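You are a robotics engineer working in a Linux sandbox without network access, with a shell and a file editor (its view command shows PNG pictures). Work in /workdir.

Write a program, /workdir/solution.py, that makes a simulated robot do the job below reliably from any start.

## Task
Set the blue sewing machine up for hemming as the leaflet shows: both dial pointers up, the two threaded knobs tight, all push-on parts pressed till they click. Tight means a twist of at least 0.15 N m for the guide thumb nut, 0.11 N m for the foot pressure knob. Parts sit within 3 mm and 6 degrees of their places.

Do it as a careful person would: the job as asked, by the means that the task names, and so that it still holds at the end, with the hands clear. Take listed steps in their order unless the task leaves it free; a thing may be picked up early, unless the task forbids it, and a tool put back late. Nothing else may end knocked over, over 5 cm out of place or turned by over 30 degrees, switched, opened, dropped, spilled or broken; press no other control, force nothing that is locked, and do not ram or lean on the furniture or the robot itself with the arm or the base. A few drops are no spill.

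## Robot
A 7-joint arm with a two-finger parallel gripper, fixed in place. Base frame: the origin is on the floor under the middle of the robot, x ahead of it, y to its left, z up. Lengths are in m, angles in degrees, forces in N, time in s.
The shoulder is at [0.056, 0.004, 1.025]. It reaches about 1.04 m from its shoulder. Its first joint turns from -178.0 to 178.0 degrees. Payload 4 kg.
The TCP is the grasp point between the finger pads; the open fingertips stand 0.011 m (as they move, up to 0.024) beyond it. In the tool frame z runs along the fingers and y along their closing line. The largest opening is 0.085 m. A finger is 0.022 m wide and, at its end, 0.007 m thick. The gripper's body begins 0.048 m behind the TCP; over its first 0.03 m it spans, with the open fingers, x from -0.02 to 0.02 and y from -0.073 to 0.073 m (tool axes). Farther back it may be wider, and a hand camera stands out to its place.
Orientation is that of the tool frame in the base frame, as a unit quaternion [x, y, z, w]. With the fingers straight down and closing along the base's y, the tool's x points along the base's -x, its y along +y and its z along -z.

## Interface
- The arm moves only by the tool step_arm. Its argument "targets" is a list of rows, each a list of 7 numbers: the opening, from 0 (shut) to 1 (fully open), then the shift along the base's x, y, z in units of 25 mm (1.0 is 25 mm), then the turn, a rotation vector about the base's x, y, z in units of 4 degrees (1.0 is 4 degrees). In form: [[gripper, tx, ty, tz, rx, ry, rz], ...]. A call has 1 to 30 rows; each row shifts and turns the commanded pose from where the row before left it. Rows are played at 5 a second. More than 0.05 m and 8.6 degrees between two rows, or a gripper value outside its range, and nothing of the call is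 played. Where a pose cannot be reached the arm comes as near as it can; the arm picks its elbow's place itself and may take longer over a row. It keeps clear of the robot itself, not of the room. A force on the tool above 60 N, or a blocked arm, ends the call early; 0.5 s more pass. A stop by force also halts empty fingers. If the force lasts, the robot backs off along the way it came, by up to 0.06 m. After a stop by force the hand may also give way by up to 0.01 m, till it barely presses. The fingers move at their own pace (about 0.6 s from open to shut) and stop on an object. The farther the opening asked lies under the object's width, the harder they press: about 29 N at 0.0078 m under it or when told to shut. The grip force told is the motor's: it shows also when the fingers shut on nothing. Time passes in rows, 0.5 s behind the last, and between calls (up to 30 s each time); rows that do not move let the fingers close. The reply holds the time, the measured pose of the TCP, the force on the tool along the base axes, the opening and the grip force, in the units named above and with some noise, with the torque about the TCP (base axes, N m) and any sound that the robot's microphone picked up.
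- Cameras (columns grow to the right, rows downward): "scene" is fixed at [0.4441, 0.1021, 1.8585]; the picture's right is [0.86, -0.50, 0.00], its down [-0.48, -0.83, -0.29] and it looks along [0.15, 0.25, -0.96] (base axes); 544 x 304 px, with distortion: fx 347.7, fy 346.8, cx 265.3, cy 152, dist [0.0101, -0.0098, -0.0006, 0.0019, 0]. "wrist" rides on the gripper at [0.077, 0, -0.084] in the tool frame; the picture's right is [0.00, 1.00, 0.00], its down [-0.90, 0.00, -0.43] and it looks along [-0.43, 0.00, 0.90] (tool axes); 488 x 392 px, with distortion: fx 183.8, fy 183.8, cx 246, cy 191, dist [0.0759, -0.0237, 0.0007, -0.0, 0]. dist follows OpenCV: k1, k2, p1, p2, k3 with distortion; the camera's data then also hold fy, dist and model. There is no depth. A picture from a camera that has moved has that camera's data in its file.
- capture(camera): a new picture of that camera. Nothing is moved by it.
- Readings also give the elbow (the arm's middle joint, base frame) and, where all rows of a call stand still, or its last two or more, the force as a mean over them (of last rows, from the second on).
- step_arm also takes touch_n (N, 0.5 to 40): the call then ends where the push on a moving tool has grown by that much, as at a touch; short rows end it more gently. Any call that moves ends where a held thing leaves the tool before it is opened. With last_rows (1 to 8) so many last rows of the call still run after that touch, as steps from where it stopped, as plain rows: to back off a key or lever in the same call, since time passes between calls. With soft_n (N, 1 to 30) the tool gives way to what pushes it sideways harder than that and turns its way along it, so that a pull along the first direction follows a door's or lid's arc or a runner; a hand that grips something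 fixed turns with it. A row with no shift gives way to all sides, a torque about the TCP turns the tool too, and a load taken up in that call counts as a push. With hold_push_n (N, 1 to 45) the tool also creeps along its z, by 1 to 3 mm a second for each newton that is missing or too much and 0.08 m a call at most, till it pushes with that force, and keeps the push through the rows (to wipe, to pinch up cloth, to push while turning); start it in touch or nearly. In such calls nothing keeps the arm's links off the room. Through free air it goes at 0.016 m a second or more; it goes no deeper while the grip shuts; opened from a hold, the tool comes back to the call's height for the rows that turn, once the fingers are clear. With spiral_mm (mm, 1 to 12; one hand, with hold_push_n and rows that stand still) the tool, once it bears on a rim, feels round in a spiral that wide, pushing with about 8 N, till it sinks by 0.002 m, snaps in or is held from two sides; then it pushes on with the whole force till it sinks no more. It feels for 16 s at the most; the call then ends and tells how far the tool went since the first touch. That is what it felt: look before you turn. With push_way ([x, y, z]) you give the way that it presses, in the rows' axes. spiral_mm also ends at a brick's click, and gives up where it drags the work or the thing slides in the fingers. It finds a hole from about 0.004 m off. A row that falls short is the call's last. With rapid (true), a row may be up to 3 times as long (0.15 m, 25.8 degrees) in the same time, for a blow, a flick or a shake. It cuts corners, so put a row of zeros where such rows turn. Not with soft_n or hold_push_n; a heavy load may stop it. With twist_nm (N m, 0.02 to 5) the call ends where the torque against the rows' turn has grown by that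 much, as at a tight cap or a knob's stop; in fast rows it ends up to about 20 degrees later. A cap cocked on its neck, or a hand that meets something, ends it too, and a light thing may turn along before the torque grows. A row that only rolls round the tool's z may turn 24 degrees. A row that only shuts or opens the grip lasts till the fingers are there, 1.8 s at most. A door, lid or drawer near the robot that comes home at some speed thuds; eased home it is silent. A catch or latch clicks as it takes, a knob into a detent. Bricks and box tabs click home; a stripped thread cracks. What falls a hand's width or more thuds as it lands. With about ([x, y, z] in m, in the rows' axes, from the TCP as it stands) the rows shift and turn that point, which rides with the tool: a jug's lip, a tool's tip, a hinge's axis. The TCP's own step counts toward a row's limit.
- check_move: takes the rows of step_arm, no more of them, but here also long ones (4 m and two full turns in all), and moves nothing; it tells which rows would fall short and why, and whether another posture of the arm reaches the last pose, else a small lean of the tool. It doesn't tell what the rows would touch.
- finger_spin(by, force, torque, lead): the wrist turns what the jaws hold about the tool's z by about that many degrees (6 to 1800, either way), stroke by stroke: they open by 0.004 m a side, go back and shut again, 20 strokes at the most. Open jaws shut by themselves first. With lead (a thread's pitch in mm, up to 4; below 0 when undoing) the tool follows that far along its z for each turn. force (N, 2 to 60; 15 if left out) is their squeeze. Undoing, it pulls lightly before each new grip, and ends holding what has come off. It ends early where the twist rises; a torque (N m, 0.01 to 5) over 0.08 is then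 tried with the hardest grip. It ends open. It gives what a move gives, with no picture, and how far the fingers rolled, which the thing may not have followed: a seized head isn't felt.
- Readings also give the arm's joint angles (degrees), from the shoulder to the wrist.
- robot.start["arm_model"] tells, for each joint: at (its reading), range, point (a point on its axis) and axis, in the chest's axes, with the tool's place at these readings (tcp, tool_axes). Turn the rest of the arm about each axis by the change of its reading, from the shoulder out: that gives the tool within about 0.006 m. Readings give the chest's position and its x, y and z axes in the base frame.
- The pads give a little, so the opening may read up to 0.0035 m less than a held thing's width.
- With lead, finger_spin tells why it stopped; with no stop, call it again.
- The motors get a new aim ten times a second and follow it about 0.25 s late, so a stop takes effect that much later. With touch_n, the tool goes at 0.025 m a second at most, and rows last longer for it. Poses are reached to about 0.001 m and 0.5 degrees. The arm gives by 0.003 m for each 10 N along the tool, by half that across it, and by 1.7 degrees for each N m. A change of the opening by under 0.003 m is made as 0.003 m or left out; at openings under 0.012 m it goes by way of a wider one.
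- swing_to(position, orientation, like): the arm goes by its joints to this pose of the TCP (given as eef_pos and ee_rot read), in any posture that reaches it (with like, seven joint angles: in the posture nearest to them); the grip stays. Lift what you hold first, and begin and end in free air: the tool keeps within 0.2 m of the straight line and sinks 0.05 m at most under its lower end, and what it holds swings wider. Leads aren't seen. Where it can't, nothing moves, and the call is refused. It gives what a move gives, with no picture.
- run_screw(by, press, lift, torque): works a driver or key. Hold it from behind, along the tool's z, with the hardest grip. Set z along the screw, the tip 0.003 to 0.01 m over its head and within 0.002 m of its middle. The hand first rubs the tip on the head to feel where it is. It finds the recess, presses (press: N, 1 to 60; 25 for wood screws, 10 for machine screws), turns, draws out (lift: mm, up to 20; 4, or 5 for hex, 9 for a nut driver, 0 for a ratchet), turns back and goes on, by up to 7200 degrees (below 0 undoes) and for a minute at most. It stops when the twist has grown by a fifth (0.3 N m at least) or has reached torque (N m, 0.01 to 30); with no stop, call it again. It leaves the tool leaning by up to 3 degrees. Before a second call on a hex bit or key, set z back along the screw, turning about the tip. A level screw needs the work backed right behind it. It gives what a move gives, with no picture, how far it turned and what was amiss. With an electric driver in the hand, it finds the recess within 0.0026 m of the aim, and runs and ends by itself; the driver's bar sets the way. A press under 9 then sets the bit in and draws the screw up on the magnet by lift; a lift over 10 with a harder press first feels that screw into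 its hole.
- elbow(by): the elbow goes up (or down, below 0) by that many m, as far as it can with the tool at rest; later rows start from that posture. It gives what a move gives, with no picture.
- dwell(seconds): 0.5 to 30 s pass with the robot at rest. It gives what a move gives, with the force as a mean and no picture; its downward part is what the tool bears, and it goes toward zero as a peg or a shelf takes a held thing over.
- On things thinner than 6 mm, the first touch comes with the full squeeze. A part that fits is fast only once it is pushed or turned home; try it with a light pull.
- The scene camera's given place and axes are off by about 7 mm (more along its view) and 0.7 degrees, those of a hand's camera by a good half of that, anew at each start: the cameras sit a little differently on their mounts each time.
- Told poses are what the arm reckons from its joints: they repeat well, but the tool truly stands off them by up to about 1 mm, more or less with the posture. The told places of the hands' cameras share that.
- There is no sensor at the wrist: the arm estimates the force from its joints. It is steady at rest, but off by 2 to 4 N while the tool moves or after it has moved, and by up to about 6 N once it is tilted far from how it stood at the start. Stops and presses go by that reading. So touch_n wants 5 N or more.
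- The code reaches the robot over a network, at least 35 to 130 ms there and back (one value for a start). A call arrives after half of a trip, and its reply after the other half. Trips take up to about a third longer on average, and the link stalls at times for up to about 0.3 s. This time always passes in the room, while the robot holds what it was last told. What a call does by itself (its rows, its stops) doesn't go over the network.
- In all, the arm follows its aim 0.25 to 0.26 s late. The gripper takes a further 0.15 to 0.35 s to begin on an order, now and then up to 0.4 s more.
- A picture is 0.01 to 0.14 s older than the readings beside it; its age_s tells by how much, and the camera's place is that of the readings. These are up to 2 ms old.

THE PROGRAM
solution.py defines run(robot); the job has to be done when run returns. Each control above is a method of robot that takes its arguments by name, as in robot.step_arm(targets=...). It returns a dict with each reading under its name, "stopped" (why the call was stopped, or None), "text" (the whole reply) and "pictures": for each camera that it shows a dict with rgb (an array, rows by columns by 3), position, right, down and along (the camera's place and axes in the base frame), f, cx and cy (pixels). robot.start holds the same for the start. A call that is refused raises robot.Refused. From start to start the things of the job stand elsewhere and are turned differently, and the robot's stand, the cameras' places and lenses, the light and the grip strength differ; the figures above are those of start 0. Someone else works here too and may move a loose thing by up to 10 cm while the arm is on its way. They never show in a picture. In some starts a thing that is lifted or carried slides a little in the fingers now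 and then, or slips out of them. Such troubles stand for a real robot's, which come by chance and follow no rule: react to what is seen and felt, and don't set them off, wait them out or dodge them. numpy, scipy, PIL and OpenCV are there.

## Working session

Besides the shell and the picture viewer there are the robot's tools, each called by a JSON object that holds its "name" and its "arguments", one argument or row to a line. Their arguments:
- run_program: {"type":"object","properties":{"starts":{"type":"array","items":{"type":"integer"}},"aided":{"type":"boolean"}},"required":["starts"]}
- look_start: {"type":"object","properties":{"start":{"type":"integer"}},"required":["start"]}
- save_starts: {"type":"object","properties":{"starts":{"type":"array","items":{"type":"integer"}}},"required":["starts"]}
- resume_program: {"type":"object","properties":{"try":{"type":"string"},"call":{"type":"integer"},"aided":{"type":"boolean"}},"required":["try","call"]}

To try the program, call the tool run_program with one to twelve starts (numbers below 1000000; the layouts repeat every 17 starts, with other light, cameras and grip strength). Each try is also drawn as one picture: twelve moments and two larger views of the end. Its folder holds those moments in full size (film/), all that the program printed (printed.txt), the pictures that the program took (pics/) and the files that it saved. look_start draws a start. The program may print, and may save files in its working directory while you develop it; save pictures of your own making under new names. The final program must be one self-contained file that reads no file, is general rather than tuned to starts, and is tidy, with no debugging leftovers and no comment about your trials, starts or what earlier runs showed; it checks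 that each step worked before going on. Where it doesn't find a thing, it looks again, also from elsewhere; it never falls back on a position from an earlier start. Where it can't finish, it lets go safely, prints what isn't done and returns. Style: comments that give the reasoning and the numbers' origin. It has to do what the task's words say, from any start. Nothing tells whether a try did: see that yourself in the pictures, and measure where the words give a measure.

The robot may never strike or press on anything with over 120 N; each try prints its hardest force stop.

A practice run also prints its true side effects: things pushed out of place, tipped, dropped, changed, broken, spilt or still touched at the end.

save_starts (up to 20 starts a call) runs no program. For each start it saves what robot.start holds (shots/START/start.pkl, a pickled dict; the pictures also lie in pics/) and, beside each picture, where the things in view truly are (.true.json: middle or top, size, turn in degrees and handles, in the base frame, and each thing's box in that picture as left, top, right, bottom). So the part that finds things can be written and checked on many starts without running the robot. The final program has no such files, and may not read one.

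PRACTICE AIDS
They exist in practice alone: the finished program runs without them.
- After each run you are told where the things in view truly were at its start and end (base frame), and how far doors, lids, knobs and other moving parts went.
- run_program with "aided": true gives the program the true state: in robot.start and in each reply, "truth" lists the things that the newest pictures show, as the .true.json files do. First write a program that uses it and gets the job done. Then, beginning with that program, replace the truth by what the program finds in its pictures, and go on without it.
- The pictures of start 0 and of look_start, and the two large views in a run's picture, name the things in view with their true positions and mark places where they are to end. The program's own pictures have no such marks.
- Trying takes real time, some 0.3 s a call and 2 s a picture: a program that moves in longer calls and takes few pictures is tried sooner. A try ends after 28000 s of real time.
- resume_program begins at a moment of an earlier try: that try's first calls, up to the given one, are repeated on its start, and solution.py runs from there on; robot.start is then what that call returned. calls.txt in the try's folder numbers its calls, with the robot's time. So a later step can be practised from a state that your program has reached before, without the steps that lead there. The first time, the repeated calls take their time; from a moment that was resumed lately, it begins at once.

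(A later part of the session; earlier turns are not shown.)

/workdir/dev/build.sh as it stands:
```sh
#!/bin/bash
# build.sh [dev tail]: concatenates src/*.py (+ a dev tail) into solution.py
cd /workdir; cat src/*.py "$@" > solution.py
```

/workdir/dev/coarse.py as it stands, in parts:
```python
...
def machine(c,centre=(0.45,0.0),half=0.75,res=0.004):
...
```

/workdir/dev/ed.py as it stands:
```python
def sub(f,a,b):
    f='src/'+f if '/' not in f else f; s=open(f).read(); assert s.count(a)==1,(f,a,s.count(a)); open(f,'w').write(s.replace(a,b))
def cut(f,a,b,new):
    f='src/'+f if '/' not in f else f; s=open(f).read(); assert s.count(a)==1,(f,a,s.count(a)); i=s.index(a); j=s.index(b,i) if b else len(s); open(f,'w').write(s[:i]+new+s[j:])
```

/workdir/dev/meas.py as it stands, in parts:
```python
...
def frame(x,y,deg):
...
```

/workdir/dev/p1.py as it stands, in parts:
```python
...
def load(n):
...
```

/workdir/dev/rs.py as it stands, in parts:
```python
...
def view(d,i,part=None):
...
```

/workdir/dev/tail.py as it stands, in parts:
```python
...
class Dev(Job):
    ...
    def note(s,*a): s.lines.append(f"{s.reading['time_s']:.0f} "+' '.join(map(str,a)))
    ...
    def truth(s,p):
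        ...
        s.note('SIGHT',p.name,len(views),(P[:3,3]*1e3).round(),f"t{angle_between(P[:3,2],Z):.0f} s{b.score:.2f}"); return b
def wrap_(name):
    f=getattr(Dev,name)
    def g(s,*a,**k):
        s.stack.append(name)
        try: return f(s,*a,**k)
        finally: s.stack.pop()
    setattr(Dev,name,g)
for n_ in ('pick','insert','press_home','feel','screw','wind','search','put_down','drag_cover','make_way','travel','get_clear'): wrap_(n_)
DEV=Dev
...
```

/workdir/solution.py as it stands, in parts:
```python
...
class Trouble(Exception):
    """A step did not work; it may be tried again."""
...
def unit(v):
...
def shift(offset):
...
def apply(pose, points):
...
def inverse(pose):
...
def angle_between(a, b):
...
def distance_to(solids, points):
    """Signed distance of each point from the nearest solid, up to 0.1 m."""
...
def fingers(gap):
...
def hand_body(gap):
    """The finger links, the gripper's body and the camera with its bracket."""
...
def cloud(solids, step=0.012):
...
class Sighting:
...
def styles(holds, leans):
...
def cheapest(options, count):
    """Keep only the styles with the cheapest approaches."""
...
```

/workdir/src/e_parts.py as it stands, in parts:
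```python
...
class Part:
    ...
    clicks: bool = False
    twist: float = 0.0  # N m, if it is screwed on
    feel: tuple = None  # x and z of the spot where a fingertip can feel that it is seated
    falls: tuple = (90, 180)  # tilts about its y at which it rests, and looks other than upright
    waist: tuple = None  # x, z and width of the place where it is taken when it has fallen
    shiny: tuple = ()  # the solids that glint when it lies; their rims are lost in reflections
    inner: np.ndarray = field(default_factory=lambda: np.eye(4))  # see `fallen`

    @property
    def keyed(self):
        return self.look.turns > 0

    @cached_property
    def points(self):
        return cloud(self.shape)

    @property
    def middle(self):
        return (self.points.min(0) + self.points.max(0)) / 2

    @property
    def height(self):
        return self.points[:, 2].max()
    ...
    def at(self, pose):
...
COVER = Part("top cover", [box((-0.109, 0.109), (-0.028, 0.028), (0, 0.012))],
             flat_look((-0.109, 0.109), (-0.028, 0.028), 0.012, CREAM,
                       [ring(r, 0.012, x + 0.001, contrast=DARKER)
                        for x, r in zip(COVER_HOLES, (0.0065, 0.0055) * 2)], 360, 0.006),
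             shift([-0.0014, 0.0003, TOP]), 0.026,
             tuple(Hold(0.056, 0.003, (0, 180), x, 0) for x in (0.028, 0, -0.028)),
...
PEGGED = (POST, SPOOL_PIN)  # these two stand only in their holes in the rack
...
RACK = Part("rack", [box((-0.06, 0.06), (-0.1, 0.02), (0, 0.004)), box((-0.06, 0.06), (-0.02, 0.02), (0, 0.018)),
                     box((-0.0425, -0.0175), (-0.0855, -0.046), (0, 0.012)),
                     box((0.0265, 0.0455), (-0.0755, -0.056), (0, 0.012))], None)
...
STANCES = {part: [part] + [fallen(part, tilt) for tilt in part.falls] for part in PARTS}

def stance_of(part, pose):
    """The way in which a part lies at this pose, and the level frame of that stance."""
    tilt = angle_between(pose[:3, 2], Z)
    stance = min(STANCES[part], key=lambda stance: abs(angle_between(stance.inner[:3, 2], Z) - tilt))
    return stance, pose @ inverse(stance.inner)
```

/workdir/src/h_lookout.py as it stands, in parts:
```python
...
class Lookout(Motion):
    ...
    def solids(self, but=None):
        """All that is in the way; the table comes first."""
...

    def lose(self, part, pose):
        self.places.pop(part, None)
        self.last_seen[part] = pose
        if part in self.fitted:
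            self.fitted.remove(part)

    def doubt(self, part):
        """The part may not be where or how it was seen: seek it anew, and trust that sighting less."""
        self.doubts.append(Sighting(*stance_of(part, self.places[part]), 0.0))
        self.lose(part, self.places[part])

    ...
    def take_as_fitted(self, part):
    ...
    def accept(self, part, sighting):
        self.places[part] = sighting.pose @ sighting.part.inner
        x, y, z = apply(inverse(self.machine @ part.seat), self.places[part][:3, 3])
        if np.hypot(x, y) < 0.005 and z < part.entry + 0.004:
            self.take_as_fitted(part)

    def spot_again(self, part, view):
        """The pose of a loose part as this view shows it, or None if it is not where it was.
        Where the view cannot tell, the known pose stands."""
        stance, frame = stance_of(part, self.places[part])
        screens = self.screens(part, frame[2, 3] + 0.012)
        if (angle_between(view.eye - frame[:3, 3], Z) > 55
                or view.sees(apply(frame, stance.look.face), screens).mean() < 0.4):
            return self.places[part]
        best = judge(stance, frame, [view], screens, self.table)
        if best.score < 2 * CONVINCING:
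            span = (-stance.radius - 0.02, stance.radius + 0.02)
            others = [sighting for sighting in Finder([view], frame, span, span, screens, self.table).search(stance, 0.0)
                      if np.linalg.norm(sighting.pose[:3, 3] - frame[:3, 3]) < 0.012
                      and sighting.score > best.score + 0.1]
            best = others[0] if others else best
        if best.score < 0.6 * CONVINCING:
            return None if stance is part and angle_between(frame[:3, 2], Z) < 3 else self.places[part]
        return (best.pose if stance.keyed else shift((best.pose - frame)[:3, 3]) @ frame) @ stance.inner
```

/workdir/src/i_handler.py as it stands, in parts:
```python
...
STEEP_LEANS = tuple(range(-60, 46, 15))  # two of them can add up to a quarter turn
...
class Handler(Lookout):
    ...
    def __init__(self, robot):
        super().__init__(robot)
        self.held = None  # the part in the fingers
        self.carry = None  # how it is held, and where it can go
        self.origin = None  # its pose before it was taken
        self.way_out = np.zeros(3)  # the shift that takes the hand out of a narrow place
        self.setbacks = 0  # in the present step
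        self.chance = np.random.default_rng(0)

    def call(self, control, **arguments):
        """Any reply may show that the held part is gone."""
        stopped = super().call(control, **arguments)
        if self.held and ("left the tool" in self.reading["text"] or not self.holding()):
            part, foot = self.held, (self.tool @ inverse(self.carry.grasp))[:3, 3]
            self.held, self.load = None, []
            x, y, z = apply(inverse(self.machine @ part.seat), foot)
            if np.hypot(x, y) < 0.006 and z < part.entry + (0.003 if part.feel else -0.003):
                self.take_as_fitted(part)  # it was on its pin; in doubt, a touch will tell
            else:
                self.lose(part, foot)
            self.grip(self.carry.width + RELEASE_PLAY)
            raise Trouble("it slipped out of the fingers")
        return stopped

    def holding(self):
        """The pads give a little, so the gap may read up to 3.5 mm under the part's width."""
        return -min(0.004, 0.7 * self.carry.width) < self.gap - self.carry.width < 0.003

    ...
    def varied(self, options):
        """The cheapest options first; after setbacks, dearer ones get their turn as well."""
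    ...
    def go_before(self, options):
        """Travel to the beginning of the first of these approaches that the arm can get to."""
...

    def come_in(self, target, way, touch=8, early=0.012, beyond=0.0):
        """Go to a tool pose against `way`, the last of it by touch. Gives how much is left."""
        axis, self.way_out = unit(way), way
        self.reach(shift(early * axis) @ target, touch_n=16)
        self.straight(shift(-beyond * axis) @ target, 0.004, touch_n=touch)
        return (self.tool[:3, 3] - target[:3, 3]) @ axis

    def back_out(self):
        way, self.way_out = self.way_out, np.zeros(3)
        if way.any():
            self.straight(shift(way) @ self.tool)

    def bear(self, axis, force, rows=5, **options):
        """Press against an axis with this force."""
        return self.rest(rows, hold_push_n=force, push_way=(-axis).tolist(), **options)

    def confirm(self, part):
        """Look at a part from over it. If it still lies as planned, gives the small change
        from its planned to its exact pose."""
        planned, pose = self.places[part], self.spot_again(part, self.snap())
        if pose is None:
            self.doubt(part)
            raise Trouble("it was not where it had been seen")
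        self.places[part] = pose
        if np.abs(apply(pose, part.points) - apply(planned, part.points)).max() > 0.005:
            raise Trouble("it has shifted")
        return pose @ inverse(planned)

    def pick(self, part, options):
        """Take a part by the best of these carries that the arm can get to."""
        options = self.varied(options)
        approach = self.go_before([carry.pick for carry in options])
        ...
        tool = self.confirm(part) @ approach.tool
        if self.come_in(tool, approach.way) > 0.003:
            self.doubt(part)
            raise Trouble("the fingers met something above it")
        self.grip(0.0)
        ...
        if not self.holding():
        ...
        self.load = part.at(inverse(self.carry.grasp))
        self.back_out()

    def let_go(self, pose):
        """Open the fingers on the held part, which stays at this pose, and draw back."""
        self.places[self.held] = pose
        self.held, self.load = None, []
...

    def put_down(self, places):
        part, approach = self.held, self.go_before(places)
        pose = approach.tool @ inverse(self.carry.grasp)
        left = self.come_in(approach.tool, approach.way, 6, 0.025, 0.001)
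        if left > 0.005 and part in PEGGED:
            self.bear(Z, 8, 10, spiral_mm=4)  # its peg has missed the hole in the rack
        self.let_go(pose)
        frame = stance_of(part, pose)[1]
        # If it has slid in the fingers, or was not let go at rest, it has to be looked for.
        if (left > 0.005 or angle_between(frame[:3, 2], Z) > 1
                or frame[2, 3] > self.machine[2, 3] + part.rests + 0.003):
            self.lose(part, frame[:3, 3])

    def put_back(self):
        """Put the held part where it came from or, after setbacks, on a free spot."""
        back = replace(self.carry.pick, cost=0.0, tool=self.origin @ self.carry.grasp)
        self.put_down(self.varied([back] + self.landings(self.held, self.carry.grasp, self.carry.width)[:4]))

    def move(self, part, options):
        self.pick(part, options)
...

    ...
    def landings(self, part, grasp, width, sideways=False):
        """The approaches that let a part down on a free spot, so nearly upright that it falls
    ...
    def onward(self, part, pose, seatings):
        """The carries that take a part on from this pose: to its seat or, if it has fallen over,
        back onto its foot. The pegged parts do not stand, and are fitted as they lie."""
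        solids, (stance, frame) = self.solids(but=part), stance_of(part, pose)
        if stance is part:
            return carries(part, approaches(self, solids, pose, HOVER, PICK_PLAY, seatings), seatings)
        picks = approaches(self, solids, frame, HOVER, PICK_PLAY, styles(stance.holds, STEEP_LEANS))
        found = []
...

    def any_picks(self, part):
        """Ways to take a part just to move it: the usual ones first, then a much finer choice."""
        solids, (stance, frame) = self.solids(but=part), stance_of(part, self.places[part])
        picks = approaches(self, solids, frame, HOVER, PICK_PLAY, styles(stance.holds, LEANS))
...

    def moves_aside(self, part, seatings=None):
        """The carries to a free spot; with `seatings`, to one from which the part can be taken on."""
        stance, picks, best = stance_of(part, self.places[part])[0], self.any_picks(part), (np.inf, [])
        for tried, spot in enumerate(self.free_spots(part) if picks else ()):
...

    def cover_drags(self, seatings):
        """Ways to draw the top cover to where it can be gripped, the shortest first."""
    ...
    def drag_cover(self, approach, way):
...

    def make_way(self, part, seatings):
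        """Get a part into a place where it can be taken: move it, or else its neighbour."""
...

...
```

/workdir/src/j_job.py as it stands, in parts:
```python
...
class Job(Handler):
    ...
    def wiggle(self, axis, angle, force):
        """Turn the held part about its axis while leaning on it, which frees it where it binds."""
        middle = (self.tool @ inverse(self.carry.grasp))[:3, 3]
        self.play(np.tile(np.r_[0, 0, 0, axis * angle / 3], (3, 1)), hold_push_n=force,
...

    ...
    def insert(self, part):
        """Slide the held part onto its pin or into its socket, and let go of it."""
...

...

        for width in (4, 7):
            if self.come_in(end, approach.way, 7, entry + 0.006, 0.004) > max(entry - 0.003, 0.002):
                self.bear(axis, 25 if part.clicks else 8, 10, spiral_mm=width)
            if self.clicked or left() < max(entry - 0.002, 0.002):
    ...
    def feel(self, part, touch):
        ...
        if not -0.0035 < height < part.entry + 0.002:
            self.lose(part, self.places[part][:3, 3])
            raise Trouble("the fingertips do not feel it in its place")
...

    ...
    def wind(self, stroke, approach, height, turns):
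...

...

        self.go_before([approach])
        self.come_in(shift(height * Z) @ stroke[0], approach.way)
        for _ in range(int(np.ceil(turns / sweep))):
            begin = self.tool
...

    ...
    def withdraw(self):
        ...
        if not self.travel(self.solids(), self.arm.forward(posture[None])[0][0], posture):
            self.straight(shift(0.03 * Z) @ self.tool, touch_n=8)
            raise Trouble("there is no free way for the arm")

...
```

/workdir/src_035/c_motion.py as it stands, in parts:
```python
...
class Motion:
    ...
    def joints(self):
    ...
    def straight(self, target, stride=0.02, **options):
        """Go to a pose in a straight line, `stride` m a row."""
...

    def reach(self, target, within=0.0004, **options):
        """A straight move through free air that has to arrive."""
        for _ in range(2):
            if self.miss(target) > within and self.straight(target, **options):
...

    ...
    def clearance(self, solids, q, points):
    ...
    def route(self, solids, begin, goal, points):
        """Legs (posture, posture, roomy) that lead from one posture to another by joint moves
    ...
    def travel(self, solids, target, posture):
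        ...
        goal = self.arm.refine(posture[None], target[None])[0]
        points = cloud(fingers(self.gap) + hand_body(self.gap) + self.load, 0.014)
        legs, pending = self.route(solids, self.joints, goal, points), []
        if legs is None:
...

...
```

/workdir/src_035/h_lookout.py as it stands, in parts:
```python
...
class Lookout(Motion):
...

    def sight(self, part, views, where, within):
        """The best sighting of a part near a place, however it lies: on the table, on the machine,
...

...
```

```bash
cd /workdir && cat > /tmp/e1.py <<'EOF'
import sys; sys.path.insert(0,'dev')
from ed import *
H='src/i_handler.py'; L='src/h_lookout.py'; J='src/j_job.py'; E='src/e_parts.py'; M='src/c_motion.py'
# stance_of becomes a method that knows the seats
s=open(E).read(); i=s.index('\n\ndef stance_of'); open(E,'w').write(s[:i])
sub(L,'''    def lose(self, part, pose):''','''    def on_pin(self, part, pose, play=0.004):
        """Whether a part at this pose has reached its pin or its socket."""
        x, y, z = apply(inverse(self.machine @ part.seat), pose[:3, 3])
        return np.hypot(x, y) < 0.006 and z < part.entry + play

    def stance(self, part, pose=None):
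        """The way in which a part lies (as it is, or at another pose), and the frame of that stance."""
        pose = self.places[part] if pose is None else pose
        tilt = angle_between(pose[:3, 2], Z) * (not self.on_pin(part, pose))
        stance = min(STANCES[part], key=lambda stance: abs(angle_between(stance.inner[:3, 2], Z) - tilt))
        return stance, pose @ inverse(stance.inner)

    def lies_level(self, part, pose=None):
        return angle_between(self.stance(part, pose)[1][:3, 2], Z) < 3

    def lose(self, part, pose):''')
sub(L,'Sighting(*stance_of(part, self.places[part]), 0.0)','Sighting(*self.stance(part), 0.0)')
sub(L,'''        x, y, z = apply(inverse(self.machine @ part.seat), self.places[part][:3, 3])
        if np.hypot(x, y) < 0.005 and z < part.entry + 0.004:
''','''        if self.on_pin(part, self.places[part]):
''')
sub(L,'stance, frame = stance_of(part, self.places[part])','stance, frame = self.stance(part)')
sub(L,'angle_between(view.eye - frame[:3, 3], Z) > 55','angle_between(view.eye - frame[:3, 3], frame[:3, 2]) > 55')
sub(L,'stance is part and angle_between(frame[:3, 2], Z) < 3 else','stance is part and self.lies_level(part) else')
# handler
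sub(H,'''        self.way_out = np.zeros(3)  # the shift that takes the hand out of a narrow place
''','''        self.mouth = None  # where the hand has gone into a narrow place, and the direction out
''')
sub(H,'''            part, foot = self.held, (self.tool @ inverse(self.carry.grasp))[:3, 3]
            self.held, self.load = None, []
            x, y, z = apply(inverse(self.machine @ part.seat), foot)
            if np.hypot(x, y) < 0.006 and z < part.entry + (0.003 if part.feel else -0.003):
                self.take_as_fitted(part)  # it was on its pin; in doubt, a touch will tell
            else:
                self.lose(part, foot)
''','''            part, pose = self.held, self.held_pose
            self.held, self.load = None, []
            if self.on_pin(part, pose, 0.003 if part.feel else -0.003):
                self.take_as_fitted(part)  # in doubt, a touch will tell
            else:
                self.lose(part, pose)
''')
sub(H,'''    def holding(self):''','''    @property
    def held_pose(self):
        return self.tool @ inverse(self.carry.grasp)

    def holding(self):''')
cut(H,'    def come_in(','    def bear(','''    def come_in(self, target, way, touch=8, early=0.012, beyond=0.0):
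        """Go to a tool pose against `way`, the last of it by a light touch. Gives how much is left."""
        axis = unit(way)
        self.mouth, near = (target[:3, 3] + way, axis), shift(early * axis) @ target
        if not self.straight(near, touch_n=16):
            self.reach(near, tries=1, touch_n=16)
            self.straight(shift(-beyond * axis) @ target, 0.004, touch_n=touch)
        return (self.tool[:3, 3] - target[:3, 3]) @ axis

    def back_out(self):
        """Leave a narrow place by the way in. A held part that is stuck there is let go."""
        if self.mouth:
            (point, axis), part = self.mouth, self.held
            out = shift((point - self.tool[:3, 3]) @ axis * axis) @ self.tool
            if not part:
                self.straight(out)
            elif self.straight(out, touch_n=20):
                self.let_go(self.held_pose)
                self.doubt(part)
                raise Trouble("it is stuck")
            self.mouth = None

''')
sub(M,'''    def reach(self, target, within=0.0004, **options):
        """A straight move through free air that has to arrive."""
        for _ in range(2):''','''    def reach(self, target, within=0.0004, tries=2, **options):
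        """A straight move through free air that has to arrive."""
        for _ in range(tries):''')
sub(M,'''        points = cloud(fingers(self.gap) + hand_body(self.gap) + self.load, 0.014)
        legs, pending = self.route(solids, self.joints, goal, points), []''','''        legs, pending = self.route(solids, self.joints, goal, self.hand_points), []''')
sub(M,'''    def call(self, control, **arguments):
        self.reading =''','''    @property
    def hand_points(self):
        """The hand with what it holds, in the tool frame."""
        return cloud(fingers(self.gap) + hand_body(self.gap) + self.load, 0.014)

    def call(self, control, **arguments):
        self.reading =''')
sub(H,'''        if self.come_in(tool, approach.way) > 0.003:
            self.doubt(part)''','''        # Where the fingers cannot get right down, a shallow grip is better than none.
        if self.come_in(tool, approach.way) > 0.003 * min(1 + self.setbacks, 4):
            self.doubt(part)''')
cut(H,'    def put_down(','    def move(','''    def put_down(self, places):
        part, approach = self.held, self.go_before(places)
        pose = approach.tool @ inverse(self.carry.grasp)
        left = self.come_in(approach.tool, approach.way, 6, 0.025, 0.001)
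        if 0.005 < left < 0.015 and part in PEGGED:
            self.bear(Z, 8, 10, spiral_mm=4)  # its peg has missed the hole in the rack
        self.let_go(pose)
        # If it has slid in the fingers, or was not let go at rest, it has to be looked for.
        if (left > 0.005 or not self.lies_level(part)
                or self.stance(part)[1][2, 3] > self.machine[2, 3] + part.rests + 0.003):
            self.lose(part, pose)

    def put_back(self):
        """Put the held part where it came from if it lay well there, or else on a free spot."""
        back = replace(self.carry.pick, cost=10.0 * (not self.lies_level(self.held, self.origin)),
                       tool=self.origin @ self.carry.grasp)
        self.put_down(self.varied([back] + self.landings(self.held, self.carry.grasp, self.carry.width)[:4]))

''')
sub(H,'''solids, (stance, frame) = self.solids(but=part), stance_of(part, pose)''','''solids, (stance, frame) = self.solids(but=part), self.stance(part, pose)''')
sub(H,'styles(stance.holds, STEEP_LEANS))','styles(stance.holds[:1], STEEP_LEANS))')
sub(H,'''self.solids(but=part), stance_of(part, self.places[part])''','''self.solids(but=part), self.stance(part)''')
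sub(H,'stance_of(part, self.places[part])[0], self.any_picks','self.stance(part)[0], self.any_picks')
s=open(H).read(); i=s.index('    def make_way(')
open(H,'w').write(s[:i]+'''    def free_without(self, part, others, seatings):
        """Whether the hand could take a part if these others were out of the way."""
        places = self.places
        self.places = {thing: pose for thing, pose in places.items() if thing not in others}
        picks = self.onward(part, places[part], seatings) if self.stance(part)[0] in PEGGED else self.any_picks(part)
        self.places = places
        return bool(picks)

    def make_way(self, part, seatings):
        """Get a part into a place where it can be taken: move it, or else its neighbour."""
        found = self.moves_aside(part, cheapest(seatings, 4)) if self.stance(part)[0] not in PEGGED else []
        if found:
            return self.move(part, found)
        for drag in self.cover_drags(seatings) if part is COVER else ():
            return self.drag_cover(*drag)
        points = apply(self.places[part], part.points)
        gaps = {other: distance_to(other.at(pose), points).min() for other, pose in self.places.items()
                if other not in (part, RACK, *PEGGED, *self.fitted)}
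        near = sorted((other for other in gaps if gaps[other] < 0.08), key=gaps.get)
        if self.setbacks > 2 or self.free_without(part, near, seatings):
            for other in sorted(near, key=lambda other: not self.free_without(part, [other], seatings)):
                found = self.moves_aside(other)
                if found:
                    return self.move(other, found)
        self.doubt(part)
        raise Trouble("the hand cannot get at it")

    def fetch(self, part):
        """Take a part so that it can be fitted. False if it first had to be moved or turned."""
        seatings = self.seatings(part, styles(part.holds[:1], part.leans))
        if not seatings:
            raise Trouble("the hand cannot get to its seat")
        # The pose of a part that leans on something is known only roughly.
        found = self.onward(part, self.places[part], seatings) if self.lies_level(part) else []
        if not found:
            self.make_way(part, seatings)
        elif part in PEGGED or self.stance(part)[0] is part:
            self.pick(part, found)
        else:
            self.move(part, found)
        return self.held is part
''')
# job
sub(J,"middle = (self.tool @ inverse(self.carry.grasp))[:3, 3]","middle = self.held_pose[:3, 3]")
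sub(J,'''            if self.come_in(end, approach.way, 7, entry + 0.006, 0.004) > max(entry - 0.003, 0.002):
                self.bear(''','''            if self.come_in(end, approach.way, 7, entry + 0.006, 0.004) > entry + 0.006:
                raise Trouble("it touches too early")
            if left() > max(entry - 0.003, 0.002):
                self.bear(''')
sub(J,"self.lose(part, self.places[part][:3, 3])","self.doubt(part)")
sub(J,'''        self.come_in(shift(height * Z) @ stroke[0], approach.way)
''','''        if self.come_in(shift(height * Z) @ stroke[0], approach.way) > 0.004:
            raise Trouble("the fingers met something above it")
''')
sub(J,'''        self.back_out()
        part = self.held
''','''        self.back_out()
        if self.setbacks and self.clearance(self.solids(), self.joints[None], self.hand_points)[0] < 0.002:
            self.straight(shift(0.03 * unit(Z - self.tool[:3, 2])) @ self.tool, touch_n=8)
        part = self.held
''')
sub(J,'''            self.straight(shift(0.03 * Z) @ self.tool, touch_n=8)
''','')
# dev tail
T='dev/tail.py'
cut(T,'    def sight(s','def wrap_(','''    def say(s,b,p):
        P=inverse(s.machine)@b.pose@b.part.inner
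        return f"{(apply(inverse(s.machine),b.middle)*1e3).round().astype(int)} t{angle_between(P[:3,2],Z):.0f} s{b.score:.2f}"
    def sightings(s,p,views,where,within):
        r=super().sightings(p,views,where,within)
        s.sights.append(dict(part=p.name,views=[v.index for v in views],where=where,within=within,found=[(b.pose@b.part.inner,b.score) for b in r[:3]],t=s.reading['time_s'],truth=s.truth(p)))
        s.note('SIGHT',p.name,len(views),' | '.join(s.say(b,p) for b in r[:2])); return r
    def accept(s,p,b):
        t=s.truth(p); s.note('ACCEPT',p.name,s.say(b,p),'truth',t and ((apply(inverse(s.machine),t['centre'])*1e3).round().astype(int),t['tilt'])); super().accept(p,b)
    def move(s,p,o):
        if s.setbacks: s.note('MOVE',p.name)
        super().move(p,o)
''')
sub(T,"'search',","'search','look_closer',")
EOF
python3 /tmp/e1.py && grep -n "stance_of\|way_out" src/* dev/*.py | head -20; dev/build.sh dev/tail.py; python3 -m pyflakes solution.py 2>&1 | head; cat dev/dry.py | head -60
```

```text
dev/dry.py:11:        s.n+=1; return {'eef_pos':s.T[:3,3].tolist(),'ee_rot':Rotation.from_matrix(s.T[:3,:3]).as_quat(),'joint angles':s.q.tolist(),'finger_gap':s.g,'wrist_force':[0,0,0],'text':'heard: snap' if s.job.held and s.job.held.clicks and s.job.way_out.any() else '','stopped':None,'time_s':s.t}
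python3.13: No module named pyflakes
# kinematic dry run of the whole job (no contact, no vision); saves carry paths to v/a.png
from p3 import *
import solution as S
PATHS=[]
class Fake:
    class Refused(Exception): pass
    def __init__(s,n):
        s.start=pickle.load(open(f'shots/{n%17}/start.pkl','rb')); s.arm=Kinematics(s.start); s.q=np.array(s.start['joint angles'],float); s.g=OPEN; s.t=0; s.job=None; s.n=0; s.worst=(1,)
        s.T=s.arm.forward(s.q[None])[0][0]; s.carried=0
    def rep(s):
        s.n+=1; return {'eef_pos':s.T[:3,3].tolist(),'ee_rot':Rotation.from_matrix(s.T[:3,:3]).as_quat(),'joint angles':s.q.tolist(),'finger_gap':s.g,'wrist_force':[0,0,0],'text':'heard: snap' if s.job.held and s.job.held.clicks and s.job.way_out.any() else '','stopped':None,'time_s':s.t}
    def dwell(s,seconds): s.t+=seconds+0.3; return s.rep()
    def track(s,a):
        j=s.job
        if j.held: PATHS.append((PARTS.index(j.held),apply(inverse(j.machine),s.arm.forward(np.linspace(a,s.q,8))[0][:,:3,3])))
    def swing_to(s,position,orientation,like):
        a=s.q; s.t+=1+np.abs(np.array(like)-s.q).max()/30; s.q=np.array(like); s.T=s.arm.forward(s.q[None])[0][0]; s.track(a); return s.rep()
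    def step_arm(s,targets,about=None,**k):
        for r in targets:
            r=np.array(r); assert np.linalg.norm(r[1:4])*0.025<=0.05*(3 if k.get('rapid') else 1) and np.linalg.norm(r[4:])*4<=8.6*(3 if k.get('rapid') else 1),r
            if k.get('touch_n')==7 and not s.job.held and s.g==0: r=r*(1-0.005/0.025)
            s.T[:3,3]+=r[1:4]*0.025; s.T[:3,:3]=Rotation.from_rotvec(r[4:]*4,degrees=True).as_matrix()@s.T[:3,:3]; s.t+=0.2
            a=s.q; s.q=s.arm.refine(s.q[None],s.T[None],3)[0]; s.track(a)
        s.g=targets[-1][0]*OPEN
        if s.g==0 and s.job.w: s.g=s.job.w
        s.t+=0.7; return s.rep()
class J(Job):
    w=0
    def survey(s): pass
    def snap(s): return None
    def turn_in_hand(s): return 0.0
    def spot_again(s,p,v): return s.places[p]
    def confirm(s,p): s.w=s.opening-PICK_PLAY; return np.eye(4)
    def touches(s,p): s.w=0; return super().touches(p)
    def put_down(s,pl):
        print('  aside',s.held.name,(apply(inverse(s.machine),pl[0].tool[:3,3])[:2]*1e3).round(),round(s.carry.pick.cost,1),round(pl[0].cost,1),end=';'); super().put_down(pl)
    def drag_cover(s,a,w):
        super().drag_cover(a,w); print('  drag',(w@s.machine[:3,:3]*1e3).round(),end=';')
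    def stroke_plan(s,p):
        r=super().stroke_plan(p); print(f'  stroke {len(r[0])-1}/{angle_between(r[0][0][:3,2],-Z):.0f}/{r[1].cost:.1f}',end=';'); return r
    def see_through(s,name,f,*a):
        s.heard=''
        try: f(*a); return True
        except Trouble as t: print(name,t); raise SystemError
def plot():
    im=np.full((560,1400,3),255,np.uint8)
    top=lambda p:(int((p[0]+.55)*700),int((.3-p[1])*700)); fr=lambda p:(int(700+(p[0]+.55)*700),int((.7-p[2])*700))
    for s in MACHINE:
        c=cloud([s]); a,b=c.min(0),c.max(0); cv2.rectangle(im,top(a),top(b),(0,0,0),1); cv2.rectangle(im,fr(a),fr(b),(0,0,0),1)
    cv2.line(im,top((-.55,-.3)),top((.45,-.3)),(0,0,0),2)
    for k,P in PATHS:
        col=(255,0,0) if k<5 else (0,150,0) if k<8 else (0,0,255)
        for p,q in zip(P,P[1:]): cv2.line(im,top(p),top(q),col,1); cv2.line(im,fr(p),fr(q),col,1)
    cv2.imwrite('v/a.png',im[:,:,::-1])
if __name__=='__main__':
  for n in map(int,sys.argv[1:]):
    d,L=world(n); f=Fake(n); j=J(f); f.job=j; j.machine=L.machine; j.places=L.places; t=time.time(); print(n,end='')
    try: j.run()
    except SystemError: pass
    print(' =>',len(j.fitted),round(f.t),f.n,'cpu',round(time.time()-t),flush=True)
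```

```bash
cd /workdir && export OMP_NUM_THREADS=1 OPENBLAS_NUM_THREADS=1 && cat > /tmp/q.py <<'EOF'
import sys; sys.path.insert(0,'dev')
import pickle,glob,numpy as np
for f in sorted(glob.glob('runs/03[245]_start*/log.pkl')):
    C=pickle.load(open(f,'rb'))['calls']
    for a,b in zip(C,C[1:]):
        if 'hold_push_n' in a['opt'] and b['opt'].get('touch_n')==16:
            print(f[5:16],a['part'],a['opt']['hold_push_n'],np.round(a['F']),np.round(b['F']),b['text'][:80])
EOF
python3 /tmp/q.py | head -20
```

```text
035_start54 hemming thread spool 8 [-1. -1.  8.] [-1. -1.  0.] 
```

```bash
cd /workdir && cat > /tmp/e2.py <<'EOF'
import sys; sys.path.insert(0,'dev')
from ed import *
H='src/i_handler.py'; M='src/c_motion.py'
sub(M,'''    def reach(self, target,''','''    def warily(self, target, limit):
        """A straight move that ends at a touch of about `limit` N; easing a push is no touch."""
        return self.straight(target, touch_n=min(40.0, limit + float(np.linalg.norm(self.force))))

    def reach(self, target,''')
sub(H,"if not self.straight(near, touch_n=16):","if not self.warily(near, 13):")
sub(H,"elif self.straight(out, touch_n=20):","elif self.warily(out, 18):")
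sub('dev/dry.py',"s.job.way_out.any()","s.job.mouth")
EOF
python3 /tmp/e2.py && dev/build.sh && export OMP_NUM_THREADS=1 OPENBLAS_NUM_THREADS=1 && (timeout 500 python3 dev/dry.py 0 3 7 & timeout 500 python3 dev/dry.py 10 12 15; wait); dev/build.sh dev/tail.py
```

```text
Traceback (most recent call last):
Traceback (most recent call last):
  File "/workdir/dev/dry.py", line 57, in <module>
    d,L=world(n); f=Fake(n); j=J(f); f.job=j; j.machine=L.machine; j.places=L.places; t=time.time(); print(n,end='')
        ~~~~~^^^
  File "/workdir/dev/p3.py", line 4, in world
    d,L=load(n); L.places={byname[k]:v for k,v in pickle.load(open(f'dev/found{n}.pkl','rb')).items()}; return d,L
        ~~~~^^^
  File "/workdir/dev/p1.py", line 4, in load
    f=glob.glob(f'runs/02[89]_start{n}/log.pkl')[0]; d=pickle.load(open(f,'rb'))
      ~~~~~~~~~~~~~~~~~~~~~~~~~~~~~~~~~~~~~~~~~~^^^
IndexError: list index out of range
  File "/workdir/dev/dry.py", line 57, in <module>
    d,L=world(n); f=Fake(n); j=J(f); f.job=j; j.machine=L.machine; j.places=L.places; t=time.time(); print(n,end='')
        ~~~~~^^^
  File "/workdir/dev/p3.py", line 4, in world
    d,L=load(n); L.places={byname[k]:v for k,v in pickle.load(open(f'dev/found{n}.pkl','rb')).items()}; return d,L
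        ~~~~^^^
  File "/workdir/dev/p1.py", line 4, in load
    f=glob.glob(f'runs/02[89]_start{n}/log.pkl')[0]; d=pickle.load(open(f,'rb'))
      ~~~~~~~~~~~~~~~~~~~~~~~~~~~~~~~~~~~~~~~~~~^^^
IndexError: list index out of range
```

```bash
cd /workdir && ls runs | grep "^02[89]" | tr '\n' ' '; dev/build.sh && export OMP_NUM_THREADS=1 OPENBLAS_NUM_THREADS=1 && (timeout 500 python3 dev/dry.py 17 20 24 > /tmp/d1 2>&1 & timeout 500 python3 dev/dry.py 27 29 32 > /tmp/d2 2>&1; wait); cat /tmp/d1 /tmp/d2; dev/build.sh dev/tail.py
```

```text
028_start17 028_start18 028_start19 028_start20 028_start21 028_start22 028_start23 028_start24 028_start25 028_start26 028_start27 028_start28 029_start29 029_start30 029_start31 029_start32 029_start33 17  aside guide thumb nut [-420. -235.] 3.0 0.0;  stroke 12/36/2.0;  aside small handwheel [ 205. -232.] 0.2 0.2;  stroke 12/12/0.7;The machine is set up.
 => 17 860 522 cpu 150
20  stroke 12/36/2.0;  stroke 12/12/0.7;The machine is set up.
 => 17 752 460 cpu 113
24  stroke 12/36/2.0;  drag [ -0. -25.   0.];  stroke 12/12/0.6;The machine is set up.
 => 17 788 489 cpu 112
27  aside hem guide [ 231. -134.] 0.2 0.2;  stroke 12/36/2.2;  stroke 12/12/0.8;  aside hemming thread spool [-223. -238.] 6.0 2.0;The machine is set up.
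 => 17 770 488 cpu 168
29  stroke 12/30/3.5;  stroke 12/12/0.6;The machine is set up.
 => 17 710 449 cpu 107
32  stroke 10/24/2.9;  aside length dial [-420. -185.] 0.0 0.0;  aside stitch dial [-419. -181.] 1.9 0.2;  stroke 12/12/0.6;The machine is set up.
 => 17 785 493 cpu 148
```

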